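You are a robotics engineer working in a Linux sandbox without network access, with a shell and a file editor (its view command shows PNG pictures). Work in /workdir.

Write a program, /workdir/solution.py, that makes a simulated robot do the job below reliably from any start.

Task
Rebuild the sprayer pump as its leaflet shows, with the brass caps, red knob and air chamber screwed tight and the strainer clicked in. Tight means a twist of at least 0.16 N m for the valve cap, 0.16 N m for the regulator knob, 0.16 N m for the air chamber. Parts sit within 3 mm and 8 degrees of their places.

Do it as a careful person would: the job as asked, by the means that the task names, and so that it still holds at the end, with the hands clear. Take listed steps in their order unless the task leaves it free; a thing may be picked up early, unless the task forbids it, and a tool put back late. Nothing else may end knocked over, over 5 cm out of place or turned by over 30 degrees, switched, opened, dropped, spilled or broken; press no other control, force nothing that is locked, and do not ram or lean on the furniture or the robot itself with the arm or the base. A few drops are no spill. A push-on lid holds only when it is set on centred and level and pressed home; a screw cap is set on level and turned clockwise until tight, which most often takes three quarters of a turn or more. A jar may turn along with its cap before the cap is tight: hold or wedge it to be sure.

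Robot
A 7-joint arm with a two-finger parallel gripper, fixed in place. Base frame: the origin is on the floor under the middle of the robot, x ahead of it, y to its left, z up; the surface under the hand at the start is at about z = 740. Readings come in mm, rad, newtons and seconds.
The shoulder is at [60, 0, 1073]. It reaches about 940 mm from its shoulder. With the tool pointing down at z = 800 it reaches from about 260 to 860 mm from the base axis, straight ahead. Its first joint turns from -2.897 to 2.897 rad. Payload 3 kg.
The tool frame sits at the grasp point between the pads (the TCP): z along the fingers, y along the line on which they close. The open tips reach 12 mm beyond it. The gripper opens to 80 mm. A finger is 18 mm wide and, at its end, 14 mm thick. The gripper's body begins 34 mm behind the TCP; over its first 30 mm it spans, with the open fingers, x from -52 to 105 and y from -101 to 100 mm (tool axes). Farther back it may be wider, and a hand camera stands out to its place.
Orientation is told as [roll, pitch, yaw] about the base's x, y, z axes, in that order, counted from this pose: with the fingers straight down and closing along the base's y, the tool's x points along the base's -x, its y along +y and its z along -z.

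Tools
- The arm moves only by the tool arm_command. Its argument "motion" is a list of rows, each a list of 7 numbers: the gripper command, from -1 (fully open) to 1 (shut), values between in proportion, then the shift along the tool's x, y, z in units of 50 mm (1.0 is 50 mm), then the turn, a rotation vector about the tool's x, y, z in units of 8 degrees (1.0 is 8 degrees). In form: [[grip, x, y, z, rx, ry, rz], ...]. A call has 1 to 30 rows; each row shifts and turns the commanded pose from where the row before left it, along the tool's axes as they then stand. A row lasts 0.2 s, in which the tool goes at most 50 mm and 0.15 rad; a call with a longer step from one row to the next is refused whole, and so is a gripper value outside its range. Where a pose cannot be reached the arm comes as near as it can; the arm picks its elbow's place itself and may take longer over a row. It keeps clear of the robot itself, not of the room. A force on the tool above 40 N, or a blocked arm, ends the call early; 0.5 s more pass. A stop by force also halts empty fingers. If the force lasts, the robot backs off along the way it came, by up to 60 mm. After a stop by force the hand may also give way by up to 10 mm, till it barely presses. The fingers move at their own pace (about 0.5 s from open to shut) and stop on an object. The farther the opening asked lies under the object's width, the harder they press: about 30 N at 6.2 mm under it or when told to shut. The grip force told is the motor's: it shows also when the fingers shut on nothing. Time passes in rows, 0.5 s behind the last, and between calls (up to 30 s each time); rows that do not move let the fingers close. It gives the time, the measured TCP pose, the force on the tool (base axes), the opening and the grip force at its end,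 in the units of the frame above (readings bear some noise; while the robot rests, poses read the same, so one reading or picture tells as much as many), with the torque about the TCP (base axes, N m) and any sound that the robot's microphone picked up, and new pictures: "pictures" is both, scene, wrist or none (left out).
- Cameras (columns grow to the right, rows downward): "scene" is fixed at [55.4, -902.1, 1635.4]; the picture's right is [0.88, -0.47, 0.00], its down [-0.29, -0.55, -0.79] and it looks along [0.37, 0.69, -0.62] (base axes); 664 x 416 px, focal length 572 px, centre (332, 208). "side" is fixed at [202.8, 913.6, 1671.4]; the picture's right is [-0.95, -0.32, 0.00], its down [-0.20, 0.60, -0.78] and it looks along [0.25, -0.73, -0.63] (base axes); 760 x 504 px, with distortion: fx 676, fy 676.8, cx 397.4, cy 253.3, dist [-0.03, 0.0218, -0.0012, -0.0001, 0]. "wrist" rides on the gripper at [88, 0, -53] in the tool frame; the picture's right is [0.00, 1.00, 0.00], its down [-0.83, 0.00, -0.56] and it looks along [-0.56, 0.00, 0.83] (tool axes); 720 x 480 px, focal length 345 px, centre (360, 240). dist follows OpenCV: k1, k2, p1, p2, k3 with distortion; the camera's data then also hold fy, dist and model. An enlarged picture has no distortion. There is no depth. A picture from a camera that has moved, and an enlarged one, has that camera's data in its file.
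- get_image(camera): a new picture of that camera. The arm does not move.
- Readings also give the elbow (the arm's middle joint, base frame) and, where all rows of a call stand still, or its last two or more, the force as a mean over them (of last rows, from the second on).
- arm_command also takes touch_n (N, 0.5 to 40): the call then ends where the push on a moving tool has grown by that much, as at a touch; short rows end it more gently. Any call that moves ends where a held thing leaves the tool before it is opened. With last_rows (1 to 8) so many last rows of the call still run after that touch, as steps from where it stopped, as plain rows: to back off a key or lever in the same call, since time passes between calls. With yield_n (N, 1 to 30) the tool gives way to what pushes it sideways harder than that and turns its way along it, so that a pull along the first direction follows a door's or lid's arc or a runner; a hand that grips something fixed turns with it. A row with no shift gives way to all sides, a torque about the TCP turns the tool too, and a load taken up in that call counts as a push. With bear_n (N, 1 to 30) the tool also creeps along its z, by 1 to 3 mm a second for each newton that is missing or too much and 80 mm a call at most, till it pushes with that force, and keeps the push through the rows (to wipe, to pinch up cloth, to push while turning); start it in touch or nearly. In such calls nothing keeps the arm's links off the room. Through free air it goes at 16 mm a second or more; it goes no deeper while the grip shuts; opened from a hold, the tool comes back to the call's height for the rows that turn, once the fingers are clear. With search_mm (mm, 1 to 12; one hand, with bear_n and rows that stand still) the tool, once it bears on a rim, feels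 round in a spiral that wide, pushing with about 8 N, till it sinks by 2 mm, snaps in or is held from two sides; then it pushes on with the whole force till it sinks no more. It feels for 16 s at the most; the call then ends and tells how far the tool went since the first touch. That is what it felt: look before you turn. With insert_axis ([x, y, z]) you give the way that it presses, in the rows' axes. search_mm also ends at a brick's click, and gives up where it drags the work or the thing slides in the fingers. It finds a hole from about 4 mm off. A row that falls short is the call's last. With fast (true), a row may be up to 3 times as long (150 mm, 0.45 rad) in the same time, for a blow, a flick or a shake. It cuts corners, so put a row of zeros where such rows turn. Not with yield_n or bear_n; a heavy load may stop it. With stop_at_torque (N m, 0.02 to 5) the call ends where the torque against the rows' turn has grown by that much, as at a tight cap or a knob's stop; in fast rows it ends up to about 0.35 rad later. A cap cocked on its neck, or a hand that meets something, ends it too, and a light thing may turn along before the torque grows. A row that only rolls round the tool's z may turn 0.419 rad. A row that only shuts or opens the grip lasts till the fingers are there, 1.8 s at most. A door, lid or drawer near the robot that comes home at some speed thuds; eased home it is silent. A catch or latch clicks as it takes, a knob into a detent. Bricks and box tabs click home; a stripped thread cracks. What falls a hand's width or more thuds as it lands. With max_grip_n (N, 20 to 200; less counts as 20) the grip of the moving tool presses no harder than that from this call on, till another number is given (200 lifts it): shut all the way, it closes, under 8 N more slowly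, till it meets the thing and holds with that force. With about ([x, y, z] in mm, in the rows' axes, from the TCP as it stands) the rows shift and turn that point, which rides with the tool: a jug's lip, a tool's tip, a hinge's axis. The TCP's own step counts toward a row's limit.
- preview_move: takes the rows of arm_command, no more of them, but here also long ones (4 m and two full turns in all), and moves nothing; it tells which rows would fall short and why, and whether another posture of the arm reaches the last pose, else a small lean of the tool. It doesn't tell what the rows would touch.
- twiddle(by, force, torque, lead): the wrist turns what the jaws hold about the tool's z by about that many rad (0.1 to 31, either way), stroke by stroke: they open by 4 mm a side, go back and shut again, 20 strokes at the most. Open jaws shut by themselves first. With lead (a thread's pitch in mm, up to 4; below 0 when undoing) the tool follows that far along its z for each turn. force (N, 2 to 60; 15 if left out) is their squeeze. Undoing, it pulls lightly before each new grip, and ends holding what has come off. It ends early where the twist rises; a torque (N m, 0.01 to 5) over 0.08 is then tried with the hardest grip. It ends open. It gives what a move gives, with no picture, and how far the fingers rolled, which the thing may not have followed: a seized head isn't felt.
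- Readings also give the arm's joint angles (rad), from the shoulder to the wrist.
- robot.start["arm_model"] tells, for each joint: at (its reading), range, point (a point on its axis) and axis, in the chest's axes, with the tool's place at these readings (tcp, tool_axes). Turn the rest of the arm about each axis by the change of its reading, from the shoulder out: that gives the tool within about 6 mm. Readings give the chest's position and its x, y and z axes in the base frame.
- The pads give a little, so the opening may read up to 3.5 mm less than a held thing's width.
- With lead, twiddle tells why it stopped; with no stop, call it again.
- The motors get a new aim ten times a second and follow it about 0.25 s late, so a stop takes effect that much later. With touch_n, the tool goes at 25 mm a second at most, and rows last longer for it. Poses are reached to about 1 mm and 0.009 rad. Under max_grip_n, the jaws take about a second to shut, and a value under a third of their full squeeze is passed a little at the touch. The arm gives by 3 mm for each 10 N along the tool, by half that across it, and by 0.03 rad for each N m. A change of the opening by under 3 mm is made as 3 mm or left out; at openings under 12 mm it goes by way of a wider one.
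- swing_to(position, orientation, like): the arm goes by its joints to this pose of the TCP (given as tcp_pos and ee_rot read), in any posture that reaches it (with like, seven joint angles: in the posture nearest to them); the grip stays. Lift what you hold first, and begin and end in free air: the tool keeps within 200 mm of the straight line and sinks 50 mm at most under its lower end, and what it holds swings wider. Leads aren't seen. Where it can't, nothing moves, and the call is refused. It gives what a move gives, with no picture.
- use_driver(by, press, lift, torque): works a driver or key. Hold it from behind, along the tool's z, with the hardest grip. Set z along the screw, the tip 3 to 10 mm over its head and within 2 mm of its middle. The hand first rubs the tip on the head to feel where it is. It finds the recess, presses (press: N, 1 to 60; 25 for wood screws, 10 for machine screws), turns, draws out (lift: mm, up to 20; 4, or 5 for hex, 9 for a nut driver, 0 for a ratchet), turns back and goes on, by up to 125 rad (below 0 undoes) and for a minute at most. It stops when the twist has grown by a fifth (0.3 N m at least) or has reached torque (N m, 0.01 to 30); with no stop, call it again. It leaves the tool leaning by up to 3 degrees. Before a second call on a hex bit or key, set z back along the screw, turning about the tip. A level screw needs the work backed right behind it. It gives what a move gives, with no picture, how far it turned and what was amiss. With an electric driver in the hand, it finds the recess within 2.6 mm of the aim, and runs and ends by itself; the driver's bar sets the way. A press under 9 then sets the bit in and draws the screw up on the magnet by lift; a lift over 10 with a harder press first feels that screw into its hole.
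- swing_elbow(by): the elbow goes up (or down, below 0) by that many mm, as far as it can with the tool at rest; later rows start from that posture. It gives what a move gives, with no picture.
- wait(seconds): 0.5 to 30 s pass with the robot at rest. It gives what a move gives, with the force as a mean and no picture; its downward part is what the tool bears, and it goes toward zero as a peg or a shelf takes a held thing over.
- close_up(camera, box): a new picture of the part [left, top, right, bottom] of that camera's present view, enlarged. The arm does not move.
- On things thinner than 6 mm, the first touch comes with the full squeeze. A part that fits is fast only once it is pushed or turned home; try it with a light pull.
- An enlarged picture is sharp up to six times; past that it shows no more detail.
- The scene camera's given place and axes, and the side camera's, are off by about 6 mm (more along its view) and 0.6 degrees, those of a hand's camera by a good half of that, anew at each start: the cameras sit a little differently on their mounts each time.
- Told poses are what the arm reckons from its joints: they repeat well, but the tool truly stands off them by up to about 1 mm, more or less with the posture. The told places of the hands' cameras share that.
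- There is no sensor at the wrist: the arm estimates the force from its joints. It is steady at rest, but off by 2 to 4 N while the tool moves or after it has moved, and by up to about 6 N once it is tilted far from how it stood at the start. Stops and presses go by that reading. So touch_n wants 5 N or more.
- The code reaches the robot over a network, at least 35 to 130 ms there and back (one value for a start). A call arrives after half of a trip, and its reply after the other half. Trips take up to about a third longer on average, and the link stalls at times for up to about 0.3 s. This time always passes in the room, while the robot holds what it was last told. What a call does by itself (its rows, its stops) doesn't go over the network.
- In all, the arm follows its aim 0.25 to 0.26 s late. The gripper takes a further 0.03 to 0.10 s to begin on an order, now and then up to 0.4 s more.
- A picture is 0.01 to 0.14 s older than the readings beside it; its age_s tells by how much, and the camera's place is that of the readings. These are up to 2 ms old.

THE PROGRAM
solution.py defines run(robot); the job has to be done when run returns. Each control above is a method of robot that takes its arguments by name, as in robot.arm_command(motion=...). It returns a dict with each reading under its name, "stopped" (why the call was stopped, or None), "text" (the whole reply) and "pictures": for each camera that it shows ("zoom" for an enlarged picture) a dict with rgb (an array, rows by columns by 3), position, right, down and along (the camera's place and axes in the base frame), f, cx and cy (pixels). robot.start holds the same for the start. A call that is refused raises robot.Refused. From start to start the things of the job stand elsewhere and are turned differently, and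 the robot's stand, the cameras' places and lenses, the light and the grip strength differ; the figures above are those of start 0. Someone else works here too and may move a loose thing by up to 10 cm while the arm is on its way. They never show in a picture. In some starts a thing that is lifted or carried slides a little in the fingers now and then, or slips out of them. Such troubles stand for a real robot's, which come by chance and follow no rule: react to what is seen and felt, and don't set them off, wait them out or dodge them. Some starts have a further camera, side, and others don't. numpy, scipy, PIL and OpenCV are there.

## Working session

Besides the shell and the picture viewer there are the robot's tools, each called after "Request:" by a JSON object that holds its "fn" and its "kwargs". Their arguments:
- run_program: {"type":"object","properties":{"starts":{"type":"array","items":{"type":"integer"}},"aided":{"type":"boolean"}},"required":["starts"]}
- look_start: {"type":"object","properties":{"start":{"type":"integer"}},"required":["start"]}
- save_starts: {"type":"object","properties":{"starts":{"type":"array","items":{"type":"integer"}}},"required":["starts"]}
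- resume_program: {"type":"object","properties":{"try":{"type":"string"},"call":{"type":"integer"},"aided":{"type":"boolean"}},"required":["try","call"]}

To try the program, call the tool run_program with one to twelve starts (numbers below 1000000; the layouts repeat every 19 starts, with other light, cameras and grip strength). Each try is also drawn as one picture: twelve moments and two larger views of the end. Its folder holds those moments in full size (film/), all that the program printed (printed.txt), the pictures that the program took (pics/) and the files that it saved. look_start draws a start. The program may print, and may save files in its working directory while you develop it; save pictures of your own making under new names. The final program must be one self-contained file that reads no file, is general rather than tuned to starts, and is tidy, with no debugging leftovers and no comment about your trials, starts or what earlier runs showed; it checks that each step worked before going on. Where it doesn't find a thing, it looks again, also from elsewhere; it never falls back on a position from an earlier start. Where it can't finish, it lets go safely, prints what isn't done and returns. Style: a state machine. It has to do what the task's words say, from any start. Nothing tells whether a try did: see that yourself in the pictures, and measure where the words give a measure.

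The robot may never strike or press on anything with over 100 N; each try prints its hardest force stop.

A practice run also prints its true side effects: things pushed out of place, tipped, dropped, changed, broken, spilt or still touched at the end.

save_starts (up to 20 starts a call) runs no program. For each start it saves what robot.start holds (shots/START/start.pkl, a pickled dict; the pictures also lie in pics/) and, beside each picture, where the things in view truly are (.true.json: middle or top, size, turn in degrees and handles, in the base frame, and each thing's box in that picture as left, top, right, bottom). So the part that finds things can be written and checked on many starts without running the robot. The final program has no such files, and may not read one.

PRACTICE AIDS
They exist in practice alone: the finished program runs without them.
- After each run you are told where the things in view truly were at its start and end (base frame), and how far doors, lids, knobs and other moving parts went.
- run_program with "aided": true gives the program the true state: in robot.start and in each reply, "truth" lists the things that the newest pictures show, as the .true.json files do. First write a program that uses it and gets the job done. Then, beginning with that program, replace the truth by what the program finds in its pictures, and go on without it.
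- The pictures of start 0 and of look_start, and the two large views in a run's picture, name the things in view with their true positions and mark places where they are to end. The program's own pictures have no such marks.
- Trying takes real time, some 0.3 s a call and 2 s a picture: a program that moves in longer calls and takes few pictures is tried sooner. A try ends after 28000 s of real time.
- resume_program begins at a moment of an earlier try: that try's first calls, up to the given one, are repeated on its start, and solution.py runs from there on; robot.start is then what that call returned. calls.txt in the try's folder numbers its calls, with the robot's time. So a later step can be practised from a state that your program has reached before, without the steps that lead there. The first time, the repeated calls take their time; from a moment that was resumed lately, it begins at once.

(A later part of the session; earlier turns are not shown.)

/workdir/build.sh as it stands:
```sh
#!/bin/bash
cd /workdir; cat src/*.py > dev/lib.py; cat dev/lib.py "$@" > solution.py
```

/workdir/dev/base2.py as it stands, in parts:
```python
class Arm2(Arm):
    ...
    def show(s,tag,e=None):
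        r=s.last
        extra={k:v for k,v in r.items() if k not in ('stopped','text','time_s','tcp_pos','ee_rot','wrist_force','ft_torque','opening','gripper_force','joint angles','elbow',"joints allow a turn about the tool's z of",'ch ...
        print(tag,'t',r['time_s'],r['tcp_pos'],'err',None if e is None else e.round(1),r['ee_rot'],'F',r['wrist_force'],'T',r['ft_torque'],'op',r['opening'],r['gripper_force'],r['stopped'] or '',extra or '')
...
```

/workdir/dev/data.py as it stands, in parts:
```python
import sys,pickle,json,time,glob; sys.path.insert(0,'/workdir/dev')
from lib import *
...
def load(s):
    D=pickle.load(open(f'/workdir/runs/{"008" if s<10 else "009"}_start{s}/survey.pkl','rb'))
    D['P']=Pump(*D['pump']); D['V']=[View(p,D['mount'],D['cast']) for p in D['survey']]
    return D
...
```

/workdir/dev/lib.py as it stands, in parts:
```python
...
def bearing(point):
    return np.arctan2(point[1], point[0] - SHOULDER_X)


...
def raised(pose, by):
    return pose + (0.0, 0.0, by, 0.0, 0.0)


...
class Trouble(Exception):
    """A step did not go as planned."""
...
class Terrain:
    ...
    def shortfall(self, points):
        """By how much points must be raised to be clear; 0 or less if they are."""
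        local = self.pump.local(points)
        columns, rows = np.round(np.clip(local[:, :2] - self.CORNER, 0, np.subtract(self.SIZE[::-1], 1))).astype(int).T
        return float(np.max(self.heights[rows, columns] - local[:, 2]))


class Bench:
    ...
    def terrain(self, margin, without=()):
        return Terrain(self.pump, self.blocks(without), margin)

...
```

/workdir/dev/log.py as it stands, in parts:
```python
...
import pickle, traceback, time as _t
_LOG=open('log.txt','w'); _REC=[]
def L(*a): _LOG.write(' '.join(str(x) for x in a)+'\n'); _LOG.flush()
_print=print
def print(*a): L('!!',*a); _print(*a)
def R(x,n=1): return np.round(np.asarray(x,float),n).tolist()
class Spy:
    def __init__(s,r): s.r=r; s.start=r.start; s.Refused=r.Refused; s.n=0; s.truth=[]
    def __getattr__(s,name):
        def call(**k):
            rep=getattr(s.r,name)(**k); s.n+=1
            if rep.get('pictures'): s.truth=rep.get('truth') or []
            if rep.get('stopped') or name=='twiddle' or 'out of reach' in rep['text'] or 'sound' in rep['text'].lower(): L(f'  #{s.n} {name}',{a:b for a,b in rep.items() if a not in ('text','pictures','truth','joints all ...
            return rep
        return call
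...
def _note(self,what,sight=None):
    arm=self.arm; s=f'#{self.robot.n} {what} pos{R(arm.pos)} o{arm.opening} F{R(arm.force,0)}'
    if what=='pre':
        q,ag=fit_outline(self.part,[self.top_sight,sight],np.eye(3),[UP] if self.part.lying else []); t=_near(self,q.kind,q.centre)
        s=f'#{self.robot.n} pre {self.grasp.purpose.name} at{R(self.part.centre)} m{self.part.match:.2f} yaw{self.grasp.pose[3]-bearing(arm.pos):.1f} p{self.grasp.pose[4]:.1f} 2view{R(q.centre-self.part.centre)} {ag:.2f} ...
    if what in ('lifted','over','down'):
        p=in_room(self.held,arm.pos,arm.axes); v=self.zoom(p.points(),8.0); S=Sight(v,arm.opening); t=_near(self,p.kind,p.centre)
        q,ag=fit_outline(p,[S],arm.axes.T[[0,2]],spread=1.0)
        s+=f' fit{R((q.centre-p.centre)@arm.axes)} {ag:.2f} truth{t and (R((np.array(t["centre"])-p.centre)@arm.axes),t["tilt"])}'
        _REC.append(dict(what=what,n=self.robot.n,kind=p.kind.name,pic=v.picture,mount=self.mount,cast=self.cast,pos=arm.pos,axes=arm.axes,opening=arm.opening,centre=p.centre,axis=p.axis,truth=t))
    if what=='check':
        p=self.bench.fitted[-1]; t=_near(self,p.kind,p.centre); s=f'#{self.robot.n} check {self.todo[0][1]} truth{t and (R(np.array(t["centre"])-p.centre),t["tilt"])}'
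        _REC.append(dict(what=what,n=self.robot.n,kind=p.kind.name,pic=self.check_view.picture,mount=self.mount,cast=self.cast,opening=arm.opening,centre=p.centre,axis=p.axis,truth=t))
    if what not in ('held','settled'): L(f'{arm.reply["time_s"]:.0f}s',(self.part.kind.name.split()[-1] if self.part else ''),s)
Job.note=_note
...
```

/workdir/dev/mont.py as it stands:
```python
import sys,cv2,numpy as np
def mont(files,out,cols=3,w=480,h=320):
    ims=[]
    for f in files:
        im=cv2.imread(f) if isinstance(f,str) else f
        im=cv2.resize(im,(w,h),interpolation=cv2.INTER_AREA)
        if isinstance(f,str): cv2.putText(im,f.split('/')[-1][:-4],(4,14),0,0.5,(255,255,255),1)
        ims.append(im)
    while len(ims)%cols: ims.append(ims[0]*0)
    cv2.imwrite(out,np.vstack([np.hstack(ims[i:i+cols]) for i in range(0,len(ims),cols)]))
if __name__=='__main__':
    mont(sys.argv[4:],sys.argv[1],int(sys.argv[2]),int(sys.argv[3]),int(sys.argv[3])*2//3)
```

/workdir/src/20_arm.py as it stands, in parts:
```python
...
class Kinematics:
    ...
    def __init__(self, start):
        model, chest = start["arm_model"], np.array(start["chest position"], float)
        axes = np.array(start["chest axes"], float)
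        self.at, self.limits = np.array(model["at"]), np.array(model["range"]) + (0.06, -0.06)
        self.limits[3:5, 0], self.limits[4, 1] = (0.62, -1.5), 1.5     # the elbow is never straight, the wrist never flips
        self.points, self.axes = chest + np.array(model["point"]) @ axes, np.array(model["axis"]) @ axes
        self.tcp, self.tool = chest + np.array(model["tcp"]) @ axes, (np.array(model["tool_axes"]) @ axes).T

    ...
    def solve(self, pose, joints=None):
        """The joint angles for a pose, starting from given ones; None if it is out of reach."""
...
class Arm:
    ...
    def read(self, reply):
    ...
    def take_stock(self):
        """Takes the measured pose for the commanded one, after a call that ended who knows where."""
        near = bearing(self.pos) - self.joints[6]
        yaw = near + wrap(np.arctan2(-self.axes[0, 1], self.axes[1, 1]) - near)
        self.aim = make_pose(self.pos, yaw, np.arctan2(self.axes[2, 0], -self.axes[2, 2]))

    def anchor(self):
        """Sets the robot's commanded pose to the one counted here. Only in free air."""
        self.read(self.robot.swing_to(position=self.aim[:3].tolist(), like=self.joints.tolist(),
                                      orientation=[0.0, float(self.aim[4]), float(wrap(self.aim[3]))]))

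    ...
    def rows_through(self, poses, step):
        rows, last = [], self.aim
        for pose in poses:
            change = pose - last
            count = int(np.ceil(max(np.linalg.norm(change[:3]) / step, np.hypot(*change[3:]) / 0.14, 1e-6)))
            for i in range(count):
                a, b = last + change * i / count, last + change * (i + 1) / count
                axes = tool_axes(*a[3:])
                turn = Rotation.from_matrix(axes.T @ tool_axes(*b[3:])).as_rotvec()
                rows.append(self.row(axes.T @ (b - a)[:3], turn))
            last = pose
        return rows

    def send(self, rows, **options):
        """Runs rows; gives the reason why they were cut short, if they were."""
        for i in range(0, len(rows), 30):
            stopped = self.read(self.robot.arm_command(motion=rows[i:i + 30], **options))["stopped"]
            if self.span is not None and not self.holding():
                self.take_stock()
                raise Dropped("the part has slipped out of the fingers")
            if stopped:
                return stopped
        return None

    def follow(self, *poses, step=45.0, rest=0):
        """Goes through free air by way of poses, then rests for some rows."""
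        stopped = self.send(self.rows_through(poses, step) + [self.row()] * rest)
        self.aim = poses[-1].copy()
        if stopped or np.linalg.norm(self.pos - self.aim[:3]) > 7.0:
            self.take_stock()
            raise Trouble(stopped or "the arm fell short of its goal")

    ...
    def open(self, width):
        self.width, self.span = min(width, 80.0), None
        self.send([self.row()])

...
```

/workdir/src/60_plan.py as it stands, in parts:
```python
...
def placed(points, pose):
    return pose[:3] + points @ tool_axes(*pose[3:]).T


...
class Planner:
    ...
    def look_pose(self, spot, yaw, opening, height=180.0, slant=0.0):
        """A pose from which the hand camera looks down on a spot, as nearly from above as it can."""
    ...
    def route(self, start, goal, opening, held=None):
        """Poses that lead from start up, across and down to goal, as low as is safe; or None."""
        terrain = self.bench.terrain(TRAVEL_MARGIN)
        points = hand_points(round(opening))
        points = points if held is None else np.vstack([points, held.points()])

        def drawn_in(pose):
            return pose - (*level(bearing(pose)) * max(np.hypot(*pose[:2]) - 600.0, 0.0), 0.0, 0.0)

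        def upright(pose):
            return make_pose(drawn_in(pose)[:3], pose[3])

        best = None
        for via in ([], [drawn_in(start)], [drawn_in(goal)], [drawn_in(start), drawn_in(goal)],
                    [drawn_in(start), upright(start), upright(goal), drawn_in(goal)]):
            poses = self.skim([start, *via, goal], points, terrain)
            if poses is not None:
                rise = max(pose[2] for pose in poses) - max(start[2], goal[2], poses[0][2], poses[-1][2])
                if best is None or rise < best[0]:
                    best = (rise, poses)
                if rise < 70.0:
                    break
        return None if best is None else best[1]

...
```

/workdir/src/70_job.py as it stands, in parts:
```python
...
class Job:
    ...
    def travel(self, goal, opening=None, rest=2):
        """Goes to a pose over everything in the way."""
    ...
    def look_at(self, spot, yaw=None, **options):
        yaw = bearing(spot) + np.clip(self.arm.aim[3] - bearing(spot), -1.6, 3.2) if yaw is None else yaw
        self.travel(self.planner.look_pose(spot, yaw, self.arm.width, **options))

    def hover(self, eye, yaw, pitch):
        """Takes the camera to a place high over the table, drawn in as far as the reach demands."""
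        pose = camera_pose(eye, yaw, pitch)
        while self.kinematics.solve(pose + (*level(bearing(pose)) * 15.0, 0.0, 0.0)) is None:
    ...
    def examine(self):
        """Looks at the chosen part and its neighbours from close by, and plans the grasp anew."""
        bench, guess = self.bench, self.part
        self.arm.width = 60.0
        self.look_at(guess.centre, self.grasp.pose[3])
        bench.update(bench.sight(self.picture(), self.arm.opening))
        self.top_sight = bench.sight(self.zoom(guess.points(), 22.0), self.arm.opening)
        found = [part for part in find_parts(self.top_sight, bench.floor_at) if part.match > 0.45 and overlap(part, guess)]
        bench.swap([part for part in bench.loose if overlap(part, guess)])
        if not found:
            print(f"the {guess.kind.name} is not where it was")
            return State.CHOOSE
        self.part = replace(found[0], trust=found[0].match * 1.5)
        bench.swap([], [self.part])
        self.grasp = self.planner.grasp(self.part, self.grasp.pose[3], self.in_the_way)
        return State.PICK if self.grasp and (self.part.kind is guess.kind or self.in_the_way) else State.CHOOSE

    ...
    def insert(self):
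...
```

```bash
cd /workdir && cat > dev/ed.py <<'E'
def sub(f,a,b):
    f='/workdir/'+f; s=open(f).read(); assert s.count(a)==1,(f,a,s.count(a)); open(f,'w').write(s.replace(a,b))
E
python - <<'E'
import sys; sys.path.insert(0,'dev')
from ed import sub
sub('src/20_arm.py','''        self.limits[3:5, 0], self.limits[4, 1] = (0.62, -1.5), 1.5     # the elbow is never straight, the wrist never flips
''','''        self.limits[2:5] = (-1.0, 1.0), (0.62, self.limits[3, 1]), (-1.4, 1.4)  # elbow up and bent, wrist not flipped
''')
sub('src/20_arm.py','''    def anchor(self):
        """Sets the robot's commanded pose to the one counted here. Only in free air."""
        self.read(self.robot.swing_to(position=self.aim[:3].tolist(), like=self.joints.tolist(),
''','''    def anchor(self, joints=None):
        """Sets the robot's commanded pose to the one counted here, in a given posture. Only in free air."""
        joints = self.joints if joints is None else joints
        self.read(self.robot.swing_to(position=self.aim[:3].tolist(), like=joints.tolist(),
''')
sub('src/20_arm.py','''            if stopped:
                return stopped
''','''            if "out of reach" in self.reply["text"]:
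                self.take_stock()
                raise Trouble("the arm fell short of its goal")
            if stopped:
                return stopped
''')
sub('src/20_arm.py','''        if stopped or np.linalg.norm(self.pos - self.aim[:3]) > 7.0:
            self.take_stock()
            raise Trouble(stopped or "the arm fell short of its goal")''','''        if stopped:
            self.take_stock()
            raise Trouble(stopped)''')
sub('src/60_plan.py','''                    [drawn_in(start), upright(start), upright(goal), drawn_in(goal)]):''',
'''                    [upright(start), upright(goal)], [drawn_in(start), upright(start), upright(goal), drawn_in(goal)]):''')
sub('src/60_plan.py','''        for pose in poses:
            pose = raised(pose, max(terrain.shortfall(placed(points, pose)), 0.0))
            joints = self.kinematics.solve(pose, joints)
            if joints is None:
                return None
''','''        for pose, turn in zip(poses, np.gradient(poses[:, 3] - bearing(poses.T))):
            pose = raised(pose, max(terrain.shortfall(placed(points, pose)), 0.0))
            joints = self.kinematics.solve(pose, joints)
            if joints is None or (joints[5] < 0.25 and abs(pose[4]) > 0.05 and abs(turn) > 0.015):
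                return None             # a slanted tool that turns on a straight wrist would flip it
''')
sub('src/70_job.py','''        self.travel(self.planner.look_pose(spot, yaw, self.arm.width, **options))
''','''        self.travel(self.planner.look_pose(spot, yaw, self.arm.width, **options))
        posture = self.kinematics.solve(self.arm.aim)
        if posture is not None and abs(posture - self.arm.joints).max() > 0.35:
            self.arm.anchor(posture)
''')
sub('src/70_job.py','part.match > 0.45 and overlap','part.match > 0.4 and overlap')
sub('dev/log.py',"if what not in ('held','settled')","if what not in ('held','settled','lifted')")
sub('dev/log.py',"if what in ('lifted','over','down'):","if what in ('over','down'):")
sub('dev/log.py',"            if rep.get('pictures')","            if 'tcp_pos' in rep: _TR.write(f\"{s.n} {rep['time_s']} {name} {rep['tcp_pos']} {rep['ee_rot']} o{rep['opening']} F{rep['wrist_force']} T{rep['ft_torque']} j{R(rep['joint angles'],2)}\\n\"); _TR.flush()\n            if rep.get('pictures')")
sub('dev/log.py',"_LOG=open('log.txt','w');","_LOG=open('log.txt','w'); _TR=open('trace.txt','w');")
sub('dev/log.py',"def print(*a): L('!!',*a); _print(*a)","def print(*a):\n    L('!!',*a)\n    if 'not done' not in str(a[0]): _print(*a)")
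E
./build.sh dev/log.py; (timeout 500 python dev/t10.py 3 12 > /tmp/o1 2>&1 & timeout 500 python dev/t10.py 4 5 7 > /tmp/o2 2>&1; wait); cut -c1-400 /tmp/o1 /tmp/o2
```

```text
3 9s 0 [] ball:SH r775 -0.6/-0.2>-0.6/-0.20/h15 | cage:SH r842 -0.3/-0.3>-0.3/-0.30/h16 | cap:NONE@[ 195. -248.]r856 | chamber:SH r740 -1.2/0.0>-0.6/0.00/h31
12 4s 0 [] cap:SH r871 -2.4/0.9>-2.0/0.90/h22 | knob:SH r874 2.7/0.6>2.5/0.60/h25
4 4s 0 [] cap:SH r819 0.1/-0.1>0.1/-0.10/h21 | chamber:SH r882 2.7/0.7>2.2/0.70/h26
5 3s 0 [] cage:SH r807 -1.0/-0.1>-1.0/-0.10/h20 | spring:SH r884 3.0/0.7>2.5/0.70/h17 | chamber:SH r893 3.2/0.8>3.6/0.80/h27
7 7s 0 [] seat:SH r790 0.1/0.0>-0.3/0.00/h14 | ball:SH r830 0.1/-0.2>0.1/-0.20/h16 | ball:SH r858 -2.4/0.7>-2.4/0.70/h17 | ball:SH r810 0.4/-0.1>0.4/-0.10/h15 | cage:SH r790 0.1/0.0>0.1/0.00/h14 | cap:SH r876 2.9/0.6>2.9/0.60/h17 | spring:SH r804 0.1/-0.1>-0.3/-0.10/h15
```

```bash
cd /workdir && ./build.sh dev/log.py && python -c "import ast;ast.parse(open('solution.py').read());print('ok')" && ls runs | tail -3
```

```text
ok
010_start1
011_start0
012_start0
```

Request:
{"fn": "run_program", "kwargs": {"starts": [0,1], "aided": true}}

```text
start 0: the program ran to its end; ended at 1466 s after 727 calls; force stops 0; side effects: none; picture: runs/013_start0/film.png
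truly, at the start (base frame, mm): valve seat middle [767.0, -125.0, 744.0], turned 46.0 degrees; valve ball middle [550.0, 207.0, 748.0], turned 165.0 degrees; valve seat middle [826.0, 132.0, 744.0], turned 154.0 degrees; valve ball middle [587.0, 209.0, 748.0], turned -107.0 degrees; valve seat middle [747.0, -66.0, 744.0], turned 153.0 degrees; valve ball middle [572.0, 274.0, 748.0], turned -109.0 degrees; valve seat middle [775.0, 20.0, 744.0], turned -170.0 degrees; valve ball middle [541.0, 237.0, 748.0], turned -92.0 degrees; valve cage middle [421.0, 131.0, 751.0], turned 94.0 degrees; valve cage middle [700.0, 39.0, 751.0], turned 45.0 degrees; valve cage middle [410.0, -8.0, 751.0], turned -4.0 degrees; regulator plunger middle [779.0, 258.0, 754.0], turned -142.0 degrees; regulator spring middle [777.0, 125.0, 751.0], turned 44.0 degrees; sealing ring middle [680.0, -285.0, 757.0], turned -90.0 degrees; valve cap middle [491.0, -37.0, 751.0], turned -106.0 degrees; valve cap middle [774.0, -218.0, 751.0], turned -17.0 degrees
truly, at the end (base frame, mm): valve seat middle [630.0, -110.0, 766.0], turned 35.0 degrees; valve ball middle [630.0, -174.0, 776.0], turned 160.0 degrees; valve seat middle [698.0, -38.0, 766.0], turned 151.0 degrees; valve ball middle [630.0, -46.0, 776.0], turned -39.0 degrees; valve seat middle [630.0, -174.0, 766.0], turned 152.0 degrees; valve ball middle [630.0, -110.0, 776.0], turned 124.0 degrees; valve seat middle [630.0, -46.0, 766.0], turned -171.0 degrees; valve ball middle [698.0, -38.0, 776.0], turned -97.0 degrees; valve cage middle [630.0, -110.0, 782.0], turned 93.0 degrees; valve cage middle [630.0, -46.0, 782.0], turned 29.0 degrees; valve cage middle [630.0, -174.0, 782.0], turned -10.0 degrees; regulator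 plunger middle [699.0, -37.0, 798.0], turned -150.0 degrees; regulator spring middle [699.0, -37.0, 805.0], turned 49.0 degrees; sealing ring middle [679.0, -284.0, 757.0], turned -93.0 degrees; valve cap middle [630.0, -174.0, 786.0], turned -116.0 degrees; valve cap middle [630.0, -46.0, 786.0], turned -5.0 degrees
the valve cap has been moved
the valve cap is not where it was
no valve cap in sight

start 1: the program ran to its end; ended at 1424 s after 677 calls; force stops 0; side effects: none; picture: runs/013_start1/film.png
truly, at the start (base frame, mm): valve seat middle [771.0, -71.0, 744.0], turned -114.0 degrees; valve ball middle [563.0, -47.0, 748.0], turned -172.0 degrees; valve seat middle [419.0, 44.0, 744.0], turned 174.0 degrees; valve ball middle [589.0, 7.0, 748.0], turned -68.0 degrees; valve seat middle [530.0, 81.0, 744.0], turned -44.0 degrees; valve ball middle [751.0, 95.0, 748.0], turned -59.0 degrees; valve seat middle [542.0, 6.0, 744.0], turned -37.0 degrees; valve ball middle [790.0, 38.0, 748.0], turned -165.0 degrees; valve cage middle [855.0, 155.0, 751.0], turned -94.0 degrees; valve cage middle [474.0, 114.0, 751.0], turned 44.0 degrees; valve cage middle [680.0, 287.0, 751.0], turned 35.0 degrees; regulator plunger middle [572.0, 182.0, 754.0], turned -167.0 degrees; regulator spring middle [505.0, 237.0, 751.0], turned 53.0 degrees; sealing ring middle [680.0, -285.0, 757.0], turned -90.0 degrees; valve cap middle [509.0, -466.0, 751.0], turned 65.0 degrees; valve cap middle [543.0, -124.0, 751.0], turned -45.0 degrees
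truly, at the end (base frame, mm): valve seat middle [698.0, -38.0, 766.0], turned -113.0 degrees; valve ball middle [630.0, -46.0, 776.0], turned 135.0 degrees; valve seat middle [630.0, -46.0, 766.0], turned -177.0 degrees; valve ball middle [630.0, -174.0, 776.0], turned -70.0 degrees; valve seat middle [630.0, -110.0, 766.0], turned -43.0 degrees; valve ball middle [698.0, -38.0, 776.0], turned -56.0 degrees; valve seat middle [630.0, -174.0, 766.0], turned -56.0 degrees; valve ball middle [630.0, -110.0, 776.0], turned -165.0 degrees; valve cage middle [630.0, -174.0, 782.0], turned -112.0 degrees; valve cage middle [630.0, -46.0, 782.0], turned 43.0 degrees; valve cage middle [630.0, -110.0, 782.0], turned 30.0 degrees; regulator plunger middle [699.0, -39.0, 798.0], turned -168.0 degrees; regulator spring middle [699.0, -39.0, 805.0], turned 52.0 degrees; sealing ring middle [681.0, -285.0, 757.0], turned -85.0 degrees; valve cap middle [630.0, -174.0, 786.0], turned 70.0 degrees; valve cap middle [630.0, -46.0, 786.0], turned -180.0 degrees
```

```bash
cd /workdir && grep -v " seat \| ball " runs/013_start0/log.txt | sed "s/'joint angles': \[[^]]*\], //; s/'gripper_force'/gf/; s/'ee_rot'/rot/; s/'wrist_force'/F/; s/'ft_torque'/T/; s/'tcp_pos'/p/; s/, /,/g" | cut -c1-420
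```

```text
  #50 arm_command {'stopped': "stopped in row 3: the force on the tool changed by as much as was asked; the commanded pose now lies on the row's line,as far along as the tool got",p: [629.7,-47.0,801.1],rot: [0.002,-0.002,-0.002],F: [0.7,0.6,1.1],T: [-0.19,-0.18,0.01],'opening': 20.8,gf: 29.7,'stopped in row 3': "the force on the tool changed by as much as was asked; the commanded pose now lies on the row's line,as f
405s cage #292 pre FIT at[699.9,38.6,751.4] m0.94 yaw0.8 p0.0 2view[0.2,-0.2,-0.2] 1.00 truth[0.1,0.4,-0.4]
416s cage #302 over pos[630.3,-47.5,827.7] o21.0 F[1.0,1.0,2.0] fit[0.3,0.0,0.4] 0.84 truth([-0.6,-0.1,-0.2],0)
  #309 arm_command {'stopped': "stopped in row 6: the force on the tool changed by as much as was asked; the commanded pose now lies on the row's line,as far along as the tool got",p: [630.8,-46.8,812.5],rot: [0.0,-0.003,0.7],F: [-0.5,-0.8,2.3],T: [-0.03,-0.4,-0.11],'opening': 21.0,gf: 29.2,'stopped in row 6': "the force on the tool changed by as much as was asked; the commanded pose now lies on the row's line,as far
423s cage #309 in True foot 45.2 pos[630.8,-46.8,812.5] o21.0 F[-0.0,-1.0,2.0]
428s cage #314 check valve 1 truth([-0.2,0.6,-0.6],0)
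437s cage #321 pre FIT at[421.4,131.2,751.4] m0.95 yaw0.1 p0.0 2view[0.0,-0.2,-0.6] 1.00 truth[-0.4,-0.2,-0.4]
449s cage #329 over pos[629.7,-110.9,828.0] o20.8 F[0.0,-0.0,0.0] fit[0.1,0.0,0.2] 0.63 truth([-0.3,0.8,0.4],0)
453s cage #332 in False foot 33.3 pos[629.2,-111.0,801.3] o20.8 F[0.0,-2.0,3.0]
458s cage #337 check valve 2 truth([0.1,0.6,-0.6],0)
465s cage #343 pre FIT at[410.4,-7.7,751.4] m0.94 yaw0.1 p0.0 2view[-0.0,-0.2,-0.8] 1.00 truth[-0.4,-0.3,-0.4]
480s cage #355 over pos[629.5,-174.7,828.8] o20.9 F[-1.0,-1.0,0.0] fit[0.2,0.0,0.2] 0.64 truth([-0.2,0.8,0.4],0)
485s cage #358 in False foot 32.9 pos[629.1,-174.7,800.7] o20.9 F[-1.0,-2.0,2.0]
490s cage #363 check valve 3 truth([0.4,0.6,-0.6],0)
511s cap #372 pre FIT at[773.6,-218.8,751.2] m0.93 yaw0.1 p0.0 2view[0.0,0.1,-0.1] 0.94 truth[0.4,0.8,-0.2]
521s cap #379 over pos[629.3,-46.2,824.4] o36.4 F[1.0,-2.0,0.0] fit[0.3,0.0,0.3] 0.84 truth([1.3,1.1,0.1],0)
  #386 arm_command {'stopped': "stopped in row 12: the force on the tool changed by as much as was asked; the commanded pose now lies on the row's line,as far along as the tool got",p: [629.9,-46.7,798.5],rot: [-0.002,0.0,-0.173],F: [2.0,-1.3,2.7],T: [-0.1,0.21,0.16],'opening': 36.4,gf: 30.0,'stopped in row 12': "the force on the tool changed by as much as was asked; the commanded pose now lies on the row's line,as f
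530s cap #386 in True foot 40.0 pos[629.9,-46.7,798.5] o36.4 F[2.0,-1.0,3.0]
  #387 twiddle {'stopped': None,p: [630.2,-46.8,795.5],rot: [-0.002,0.007,-1.616],F: [0.6,-0.1,1.0],'mean force': [0.64,-0.08,0.95],T: [0.05,0.01,0.03],'opening': 55.5,gf: 0.1,'fingers rolled': 13.998,'strokes': 6}
581s cap #387 twiddle pos[630.2,-46.8,795.5] o55.5 F[1.0,-0.0,1.0]
  #388 twiddle {'stopped': 'the twist at the wrist rose to the torque asked for',p: [629.5,-46.9,794.4],rot: [0.002,-0.005,0.902],F: [1.6,-1.5,1.1],'mean force': [1.47,-1.37,1.1],T: [0.07,-0.05,0.1],'opening': 56.4,gf: 0.0,'fingers rolled': 4.52,'strokes': 5}
624s cap #388 twiddle pos[629.5,-46.9,794.4] o56.4 F[1.0,-1.0,1.0]
629s cap #393 check valve 1 truth([-0.2,0.6,-3.2],0)
!! the valve cap has been moved
!! the valve cap is not where it was
648s cap #410 pre FIT at[414.1,-279.8,751.2] m0.93 yaw0.1 p0.0 2view[-0.1,-0.2,-0.4] 0.94 truth[-2.1,205.8,-0.2]
658s cap #417 over pos[630.4,-110.2,824.7] o35.9 F[0.0,-1.0,1.0] fit[-0.0,-0.0,0.2] 0.87 truth([-25.6,58.9,31.7],0)
  #423 arm_command {'stopped': "stopped in row 13: the force on the tool changed by as much as was asked; the commanded pose now lies on the row's line,as far along as the tool got",p: [630.1,-110.5,798.4],rot: [0.0,-0.003,0.412],F: [-0.2,-0.5,2.9],T: [0.15,-0.3,-0.05],'opening': 35.9,gf: 30.1,'stopped in row 13': "the force on the tool changed by as much as was asked; the commanded pose now lies on the row's line,as
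666s cap #423 in True foot 40.1 pos[630.1,-110.5,798.4] o35.9 F[-0.0,-0.0,3.0]
  #424 twiddle {'stopped': None,p: [630.0,-110.8,796.4],rot: [0.009,-0.009,-1.031],F: [0.9,-0.7,1.4],'mean force': [0.84,-0.65,1.43],T: [-0.05,0.05,-0.04],'opening': 55.1,gf: 0.1,'fingers rolled': 13.998,'strokes': 6}
717s cap #424 twiddle pos[630.0,-110.8,796.4] o55.1 F[1.0,-1.0,1.0]
  #425 twiddle {'stopped': 'the twist at the wrist rose to the torque asked for',p: [630.2,-110.8,795.9],rot: [0.0,-0.009,0.363],F: [-0.1,-0.7,-0.9],'mean force': [-0.09,-0.57,-0.88],T: [0.07,0.0,-0.03],'opening': 55.1,gf: 0.0,'fingers rolled': 4.782,'strokes': 5}
752s cap #425 twiddle pos[630.2,-110.8,795.9] o55.1 F[-0.0,-1.0,-1.0]
757s cap #430 check valve 2 truth([0.1,64.6,-3.2],0)
!! no valve cap in sight
790s cap #451 pre FIT at[412.5,-74.6,751.2] m0.91 yaw0.1 p0.0 2view[-0.0,-0.2,-0.7] 0.95 truth[-0.5,0.6,-0.2]
804s cap #462 over pos[630.1,-175.2,825.1] o36.3 F[-1.0,0.0,-0.0] fit[0.5,-0.0,0.7] 0.90 truth([0.7,1.1,0.9],0)
  #469 arm_command {'stopped': "stopped in row 12: the force on the tool changed by as much as was asked; the commanded pose now lies on the row's line,as far along as the tool got",p: [629.8,-174.7,798.3],rot: [0.002,-0.002,-0.389],F: [0.4,0.5,2.9],T: [-0.19,-0.15,-0.14],'opening': 36.3,gf: 29.4,'stopped in row 12': "the force on the tool changed by as much as was asked; the commanded pose now lies on the row's line
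813s cap #469 in True foot 39.9 pos[629.8,-174.7,798.3] o36.3 F[0.0,0.0,3.0]
  #470 twiddle {'stopped': None,p: [629.9,-174.9,796.3],rot: [0.002,-0.007,-1.831],F: [0.4,0.1,3.0],'mean force': [0.39,0.14,2.97],T: [-0.15,-0.16,0.01],'opening': 55.4,gf: 0.0,'fingers rolled': 13.998,'strokes': 6}
864s cap #470 twiddle pos[629.9,-174.9,796.3] o55.4 F[0.0,0.0,3.0]
  #471 twiddle {'stopped': 'the twist at the wrist rose to the torque asked for',p: [629.7,-174.8,795.7],rot: [-0.002,-0.003,0.478],F: [-0.2,0.2,1.4],'mean force': [-0.03,0.3,1.31],T: [-0.1,-0.09,-0.04],'opening': 55.5,gf: 0.2,'fingers rolled': 4.765,'strokes': 4}
900s cap #471 twiddle pos[629.7,-174.8,795.7] o55.5 F[-0.0,0.0,1.0]
905s cap #476 check valve 3 truth([0.4,0.6,-3.2],0)
928s plunger #485 pre FIT at[779.1,257.5,754.7] m0.96 yaw0.1 p0.0 2view[-0.0,0.2,-0.1] 0.99 truth[-0.1,0.5,-0.7]
938s plunger #492 over pos[698.4,-38.6,834.1] o11.2 F[1.0,0.0,1.0] fit[-1.9,0.0,-1.7] 0.56 truth([0.2,0.8,0.4],0)
  #495 arm_command {'stopped': "stopped in row 10: the force on the tool changed by as much as was asked; the commanded pose now lies on the row's line,as far along as the tool got",p: [698.7,-38.5,810.4],rot: [-0.004,-0.002,0.373],F: [0.7,-0.2,1.7],T: [0.08,-0.07,0.05],'opening': 11.2,gf: 18.8,'stopped in row 10': "the force on the tool changed by as much as was asked; the commanded pose now lies on the row's line,a
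942s plunger #495 in True foot 44.0 pos[698.7,-38.5,810.4] o11.2 F[1.0,-0.0,2.0]
949s plunger #501 check regulator truth([0.8,1.9,-1.0],2)
972s spring #510 pre FIT at[777.1,124.1,751.2] m0.73 yaw-0.6 p0.0 2view[0.2,-0.0,-0.3] 0.94 truth[-0.1,0.9,-0.2]
986s spring #521 over pos[698.1,-39.0,847.6] o19.9 F[1.0,1.0,1.0] fit[-0.4,0.0,0.1] 0.61 truth([0.4,0.9,-0.1],0)
995s spring #528 in False foot 55.7 pos[698.5,-38.7,816.6] o19.9 F[1.0,0.0,2.0]
1001s spring #534 check regulator truth([0.8,1.9,-1.0],2)
1024s knob #543 pre FIT at[764.4,182.3,760.2] m0.96 yaw0.1 p0.0 2view[0.0,0.0,-0.9] 0.96 truthNone
1039s knob #554 over pos[698.1,-40.0,856.8] o36.7 F[1.0,-1.0,-0.0] fit[0.2,0.0,0.6] 0.97 truthNone
  #561 arm_command {'stopped': "stopped in row 22: the force on the tool changed by as much as was asked; the commanded pose now lies on the row's line,as far along as the tool got",p: [697.7,-38.8,816.1],rot: [0.0,-0.002,0.195],F: [-0.4,0.2,2.3],T: [-0.07,0.13,0.04],'opening': 36.7,gf: 30.0,'stopped in row 22': "the force on the tool changed by as much as was asked; the commanded pose now lies on the row's line,as f
1049s knob #561 in True foot 48.1 pos[697.7,-38.8,816.1] o36.7 F[-0.0,0.0,2.0]
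  #562 twiddle {'stopped': None,p: [698.0,-38.3,813.6],rot: [0.0,-0.007,-1.246],F: [1.0,-1.0,0.1],'mean force': [1.02,-0.98,-0.14],T: [-0.04,-0.06,0.08],'opening': 56.6,gf: 0.0,'fingers rolled': 13.998,'strokes': 6}
1100s knob #562 twiddle pos[698.0,-38.3,813.6] o56.6 F[1.0,-1.0,-0.0]
  #563 twiddle {'stopped': 'the twist at the wrist rose to the torque asked for',p: [698.1,-38.6,810.8],rot: [-0.002,0.0,1.277],F: [0.4,-0.4,0.7],'mean force': [0.44,-0.3,0.62],T: [-0.09,-0.2,-0.06],'opening': 56.6,gf: 0.0,'fingers rolled': 10.978,'strokes': 6}
1159s knob #563 twiddle pos[698.1,-38.6,810.8] o56.6 F[0.0,-0.0,1.0]
1164s knob #568 check regulator truthNone
1173s strainer #575 pre STAND at[556.4,-267.5,755.8] m0.76 yaw-0.2 p0.8 2view[-0.4,0.0,1.2] 0.75 truthNone
1188s strainer #584 down pos[576.0,-265.4,785.2] o28.6 F[-1.0,-2.0,3.0] fit[0.2,-0.0,0.3] 0.68 truthNone
1199s strainer #594 pre FIT at[578.7,-265.2,765.4] m0.87 yaw0.1 p0.0 2view[-0.0,-0.2,1.3] 0.89 truthNone
1209s strainer #601 over pos[698.5,-182.7,843.3] o12.0 F[-0.0,-1.0,3.0] fit[-0.6,0.0,-1.0] 0.75 truthNone
  #605 arm_command {'stopped': "stopped in row 14: the force on the tool changed by as much as was asked; the commanded pose now lies on the row's line,as far along as the tool got",p: [699.0,-183.1,827.5],rot: [0.0,-0.005,-0.373],F: [1.0,-0.3,2.9],T: [0.01,-0.1,-0.24],'opening': 12.0,gf: 21.1,'stopped in row 14': "the force on the tool changed by as much as was asked; the commanded pose now lies on the row's line,as
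1215s strainer #605 in True foot 43.8 pos[699.0,-183.1,827.5] o12.0 F[1.0,-0.0,3.0]
1228s strainer #611 check inlet truthNone
1242s ring #619 pre FIT at[679.5,-285.9,757.2] m0.82 yaw-0.3 p0.0 2view[0.0,0.1,0.3] 1.00 truth[0.5,0.9,-0.2]
1256s ring #632 over pos[697.8,-112.0,810.7] o36.9 F[0.0,-1.0,4.0] fit[0.1,-0.0,0.2] 0.01 truth([-130.5,-114.2,44.6],0)
1264s ring #639 in False foot 36.0 pos[698.0,-110.5,787.6] o36.9 F[0.0,-1.0,3.0]
1270s ring #644 check chamber truth([-18.9,-173.1,-21.2],0)
1283s chamber #652 pre SHIFT at[574.2,-154.1,762.1] m0.84 yaw-1.7 p0.2 2view[-0.1,0.1,0.9] 0.91 truthNone
1302s chamber #664 down pos[526.2,-195.3,776.4] o43.0 F[1.0,-1.0,1.0] fit[0.4,-0.0,-0.2] 0.82 truthNone
1314s chamber #675 pre STAND at[532.2,-165.5,762.1] m0.82 yaw-1.3 p-0.3 2view[-0.1,0.1,-0.5] 0.86 truthNone
1329s chamber #687 down pos[525.0,-173.7,783.7] o42.7 F[-1.0,-0.0,-1.0] fit[1.8,-0.0,2.1] 0.73 truthNone
  #689 arm_command {'stopped': "stopped in row 6: the force on the tool changed by as much as was asked; the commanded pose now lies on the row's line,as far along as the tool got",p: [525.1,-173.7,776.4],rot: [0.0,1.192,-2.004],F: [-0.4,-0.2,0.7],T: [-0.08,-0.15,0.06],'opening': 42.7,gf: 29.0,'stopped in row 6': "the force on the tool changed by as much as was asked; the commanded pose now lies on the row's line,as 
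1346s chamber #699 pre FIT at[528.2,-166.8,777.3] m0.96 yaw0.1 p0.0 2view[0.0,0.0,0.5] 0.80 truthNone
1360s chamber #711 over pos[698.0,-110.7,850.5] o44.0 F[-1.0,-0.0,1.0] fit[-0.3,0.0,1.8] 0.67 truthNone
  #718 arm_command {'stopped': "stopped in row 6: the force on the tool changed by as much as was asked; the commanded pose now lies on the row's line,as far along as the tool got",p: [697.7,-110.6,834.3],rot: [-0.002,0.0,-0.267],F: [0.1,0.7,3.0],T: [-0.11,-0.09,-0.02],'opening': 44.0,gf: 30.3,'stopped in row 6': "the force on the tool changed by as much as was asked; the commanded pose now lies on the row's line,as 
1368s chamber #718 in True foot 44.1 pos[697.7,-110.6,834.3] o44.0 F[0.0,1.0,3.0]
  #719 twiddle {'stopped': None,p: [698.2,-110.0,832.2],rot: [0.0,0.0,-1.71],F: [0.2,-1.5,2.0],'mean force': [0.21,-1.34,1.98],T: [0.05,-0.12,-0.09],'opening': 67.0,gf: 0.1,'fingers rolled': 13.998,'strokes': 6}
1421s chamber #719 twiddle pos[698.2,-110.0,832.2] o67.0 F[0.0,-1.0,2.0]
  #720 twiddle {'stopped': 'the twist at the wrist rose to the torque asked for',p: [697.9,-111.0,831.6],rot: [-0.004,-0.01,0.755],F: [0.0,-0.3,1.8],'mean force': [0.1,-0.37,1.77],T: [0.02,-0.16,-0.08],'opening': 66.8,gf: 0.0,'fingers rolled': 4.346,'strokes': 4}
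1458s chamber #720 twiddle pos[697.9,-111.0,831.6] o66.8 F[0.0,-0.0,2.0]
1463s chamber #725 check chamber truthNone
```

View /workdir/runs/013_start0/film.png

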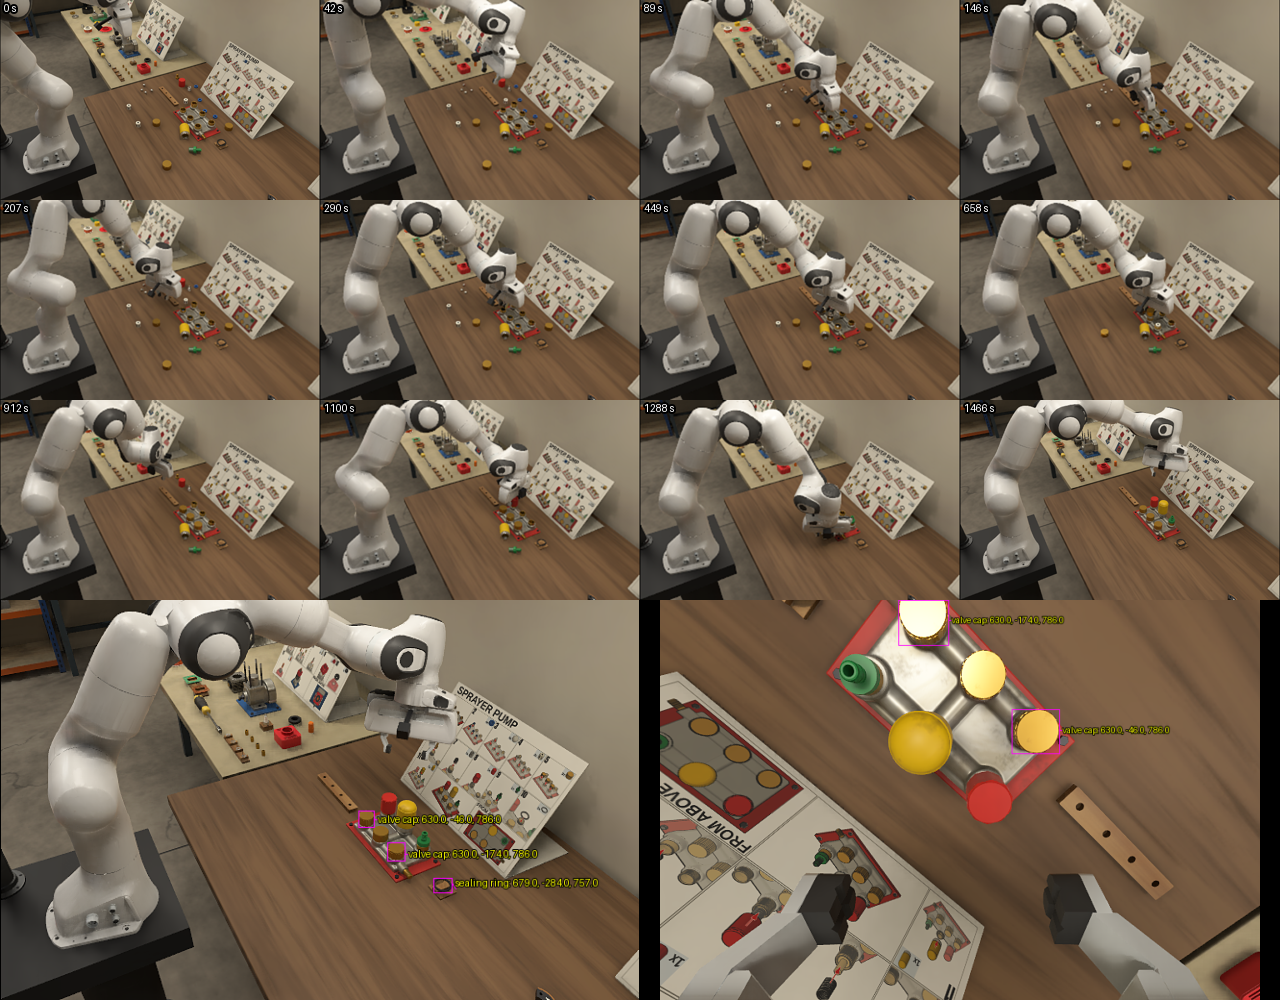

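```bash
cd /workdir
python - <<'E'
import sys; sys.path.insert(0,'dev')
from ed import sub
s=open('dev/log.py').read()
i=s.index("            if rep.get('stopped') or"); j=s.index("            return rep")
s=s[:i]+"""            ex={a:b for a,b in rep.items() if a not in KNOWN and not a.startswith('stopped in')}
            st=rep.get('stopped'); st=None if st and 'as much as was asked' in st else st
            if st or ex: L(f'  #{s.n} {name}',str(st)[:70],str(ex)[:260])
"""+s[j:]
s=s.replace("class Spy:","KNOWN=('text','pictures','truth','stopped','joint angles','joints allow a turn about the tool\\'s z of','elbow','chest position','chest axes','time_s','tcp_pos','ee_rot','wrist_force','ft_torque','opening','gripper_force','mean force')\nclass Spy:")
open('dev/log.py','w').write(s)
E
grep " strainer \| ring \| knob \| chamber \| spring \| plunger \|!!" runs/013_start1/log.txt | grep -v "^  #" | sed "s/, /,/g" | cut -c1-170; grep -h -i "sound\|click" runs/013_start*/log.txt | cut -c1-50
cat > dev/recs.py <<'E'
import sys,pickle,cv2,numpy as np; sys.path.insert(0,'/workdir/dev')
from mont import mont
# recs.py out expr runs...
ims=[]
for d in sys.argv[3:]:
    for r in pickle.load(open(f'/workdir/runs/{d}/rec.pkl','rb'))['rec']:
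        k=r['kind'].split()[-1]; w=r['what']
        if eval(sys.argv[2]):
            im=cv2.resize(np.ascontiguousarray(r['pic']['rgb'][...,::-1]),(330,220),interpolation=cv2.INTER_AREA); cv2.putText(im,f"{d[-3:]} {r['n']} {w} {k}",(4,14),0,0.5,(255,255,255),1); ims.append(im)
mont(ims,sys.argv[1],4,330,220)
E
python dev/recs.py pics/a.png "k in('strainer','ring','plunger','spring','knob','chamber') or (k in ('cap','cage') and w=='check' and r['n']%2)" 013_start0
```

```text
920s plunger #463 pre FIT at[572.1,182.7,754.6] m0.94 yaw0.1 p0.0 2view[-0.0,0.1,-0.7] 0.97 truth[-0.1,-0.7,-0.6]
932s plunger #471 over pos[698.5,-37.7,834.1] o11.2 F[-0.0,1.0,-0.0] fit[0.1,-0.0,0.1] 0.47 truth([0.5,-0.1,-0.1],0)
936s plunger #474 in False foot 44.3 pos[698.7,-37.6,810.1] o11.2 F[0.0,-2.0,1.0]
941s plunger #479 check regulator truth([0.8,-1.5,-0.9],3)
951s spring #486 pre FIT at[505.2,237.4,751.1] m0.66 yaw0.1 p0.0 2view[0.1,0.1,0.1] 0.77 truth[-0.2,-0.4,-0.1]
966s spring #497 over pos[698.0,-37.2,846.2] o20.0 F[1.0,-1.0,-0.0] fit[-0.6,0.0,-0.5] 0.50 truth([-0.0,-0.7,-0.1],0)
976s spring #504 in False foot 55.1 pos[699.0,-37.2,815.5] o20.0 F[1.0,-1.0,1.0]
981s spring #509 check regulator truth([0.8,-1.5,-0.9],3)
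1004s knob #518 pre FIT at[717.5,165.3,760.1] m0.95 yaw0.1 p0.0 2view[0.0,-0.0,-1.2] 0.93 truthNone
1016s knob #526 over pos[698.2,-36.4,857.3] o37.7 F[2.0,-1.0,-1.0] fit[0.4,-0.0,0.2] 0.82 truthNone
1027s knob #533 in True foot 48.0 pos[698.5,-37.8,816.1] o37.7 F[1.0,-0.0,3.0]
1078s knob #534 twiddle pos[697.5,-36.9,813.4] o57.7 F[-1.0,-2.0,-1.0]
1138s knob #535 twiddle pos[697.8,-37.5,812.0] o57.2 F[0.0,-1.0,-0.0]
1143s knob #540 check regulator truthNone
1154s strainer #547 pre STAND at[587.8,-370.2,755.7] m0.79 yaw-1.1 p0.9 2view[0.0,-0.0,2.0] 0.80 truthNone
1173s strainer #559 down pos[579.5,-364.3,774.4] o29.1 F[-0.0,-0.0,-2.0] fit[0.3,-0.0,0.1] 0.84 truthNone
1186s strainer #570 pre FIT at[580.5,-364.5,765.2] m0.94 yaw0.1 p0.0 2view[0.0,-0.1,1.6] 0.91 truthNone
1197s strainer #578 over pos[699.4,-181.6,845.0] o13.0 F[0.0,-1.0,0.0] fit[-0.5,-0.0,-1.5] 0.82 truthNone
1207s strainer #585 in False foot 26.6 pos[698.8,-182.0,811.1] o13.0 F[-1.0,0.0,3.0]
1222s strainer #592 check inlet truthNone
1236s ring #600 pre FIT at[680.3,-284.7,757.1] m0.85 yaw-0.3 p0.0 2view[-0.0,-0.0,0.3] 1.00 truth[-0.3,-0.3,-0.1]
1249s ring #609 over pos[698.1,-109.7,811.0] o36.9 F[-2.0,0.0,-1.0] fit[0.0,0.0,0.0] 0.00 truth([-134.0,-114.4,45.1],0)
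1257s ring #616 in False foot 36.2 pos[698.2,-109.4,787.4] o36.9 F[2.0,-0.0,-0.0]
1264s ring #622 check chamber truth([-17.2,-175.5,-21.1],0)
1273s chamber #629 pre STAND at[534.4,-228.9,762.0] m0.86 yaw0.4 p-0.4 2view[-0.0,-0.2,-0.5] 0.89 truthNone
1293s chamber #641 down pos[528.5,-216.1,785.1] o43.4 F[-1.0,-3.0,1.0] fit[0.4,0.0,0.2] 0.97 truthNone
1306s chamber #652 pre FIT at[528.7,-214.6,777.1] m0.95 yaw0.1 p0.0 2view[0.0,0.0,0.0] 0.91 truthNone
1323s chamber #664 over pos[697.2,-110.6,849.9] o43.7 F[1.0,0.0,0.0] fit[0.4,-0.0,-0.3] 0.56 truthNone
1327s chamber #668 in True foot 44.6 pos[698.0,-110.0,834.8] o43.4 F[2.0,-1.0,1.0]
1380s chamber #669 twiddle pos[697.6,-110.1,832.0] o66.6 F[-0.0,0.0,1.0]
1415s chamber #670 twiddle pos[697.8,-109.9,830.5] o66.0 F[1.0,-2.0,-1.0]
1420s chamber #675 check chamber truthNone
```

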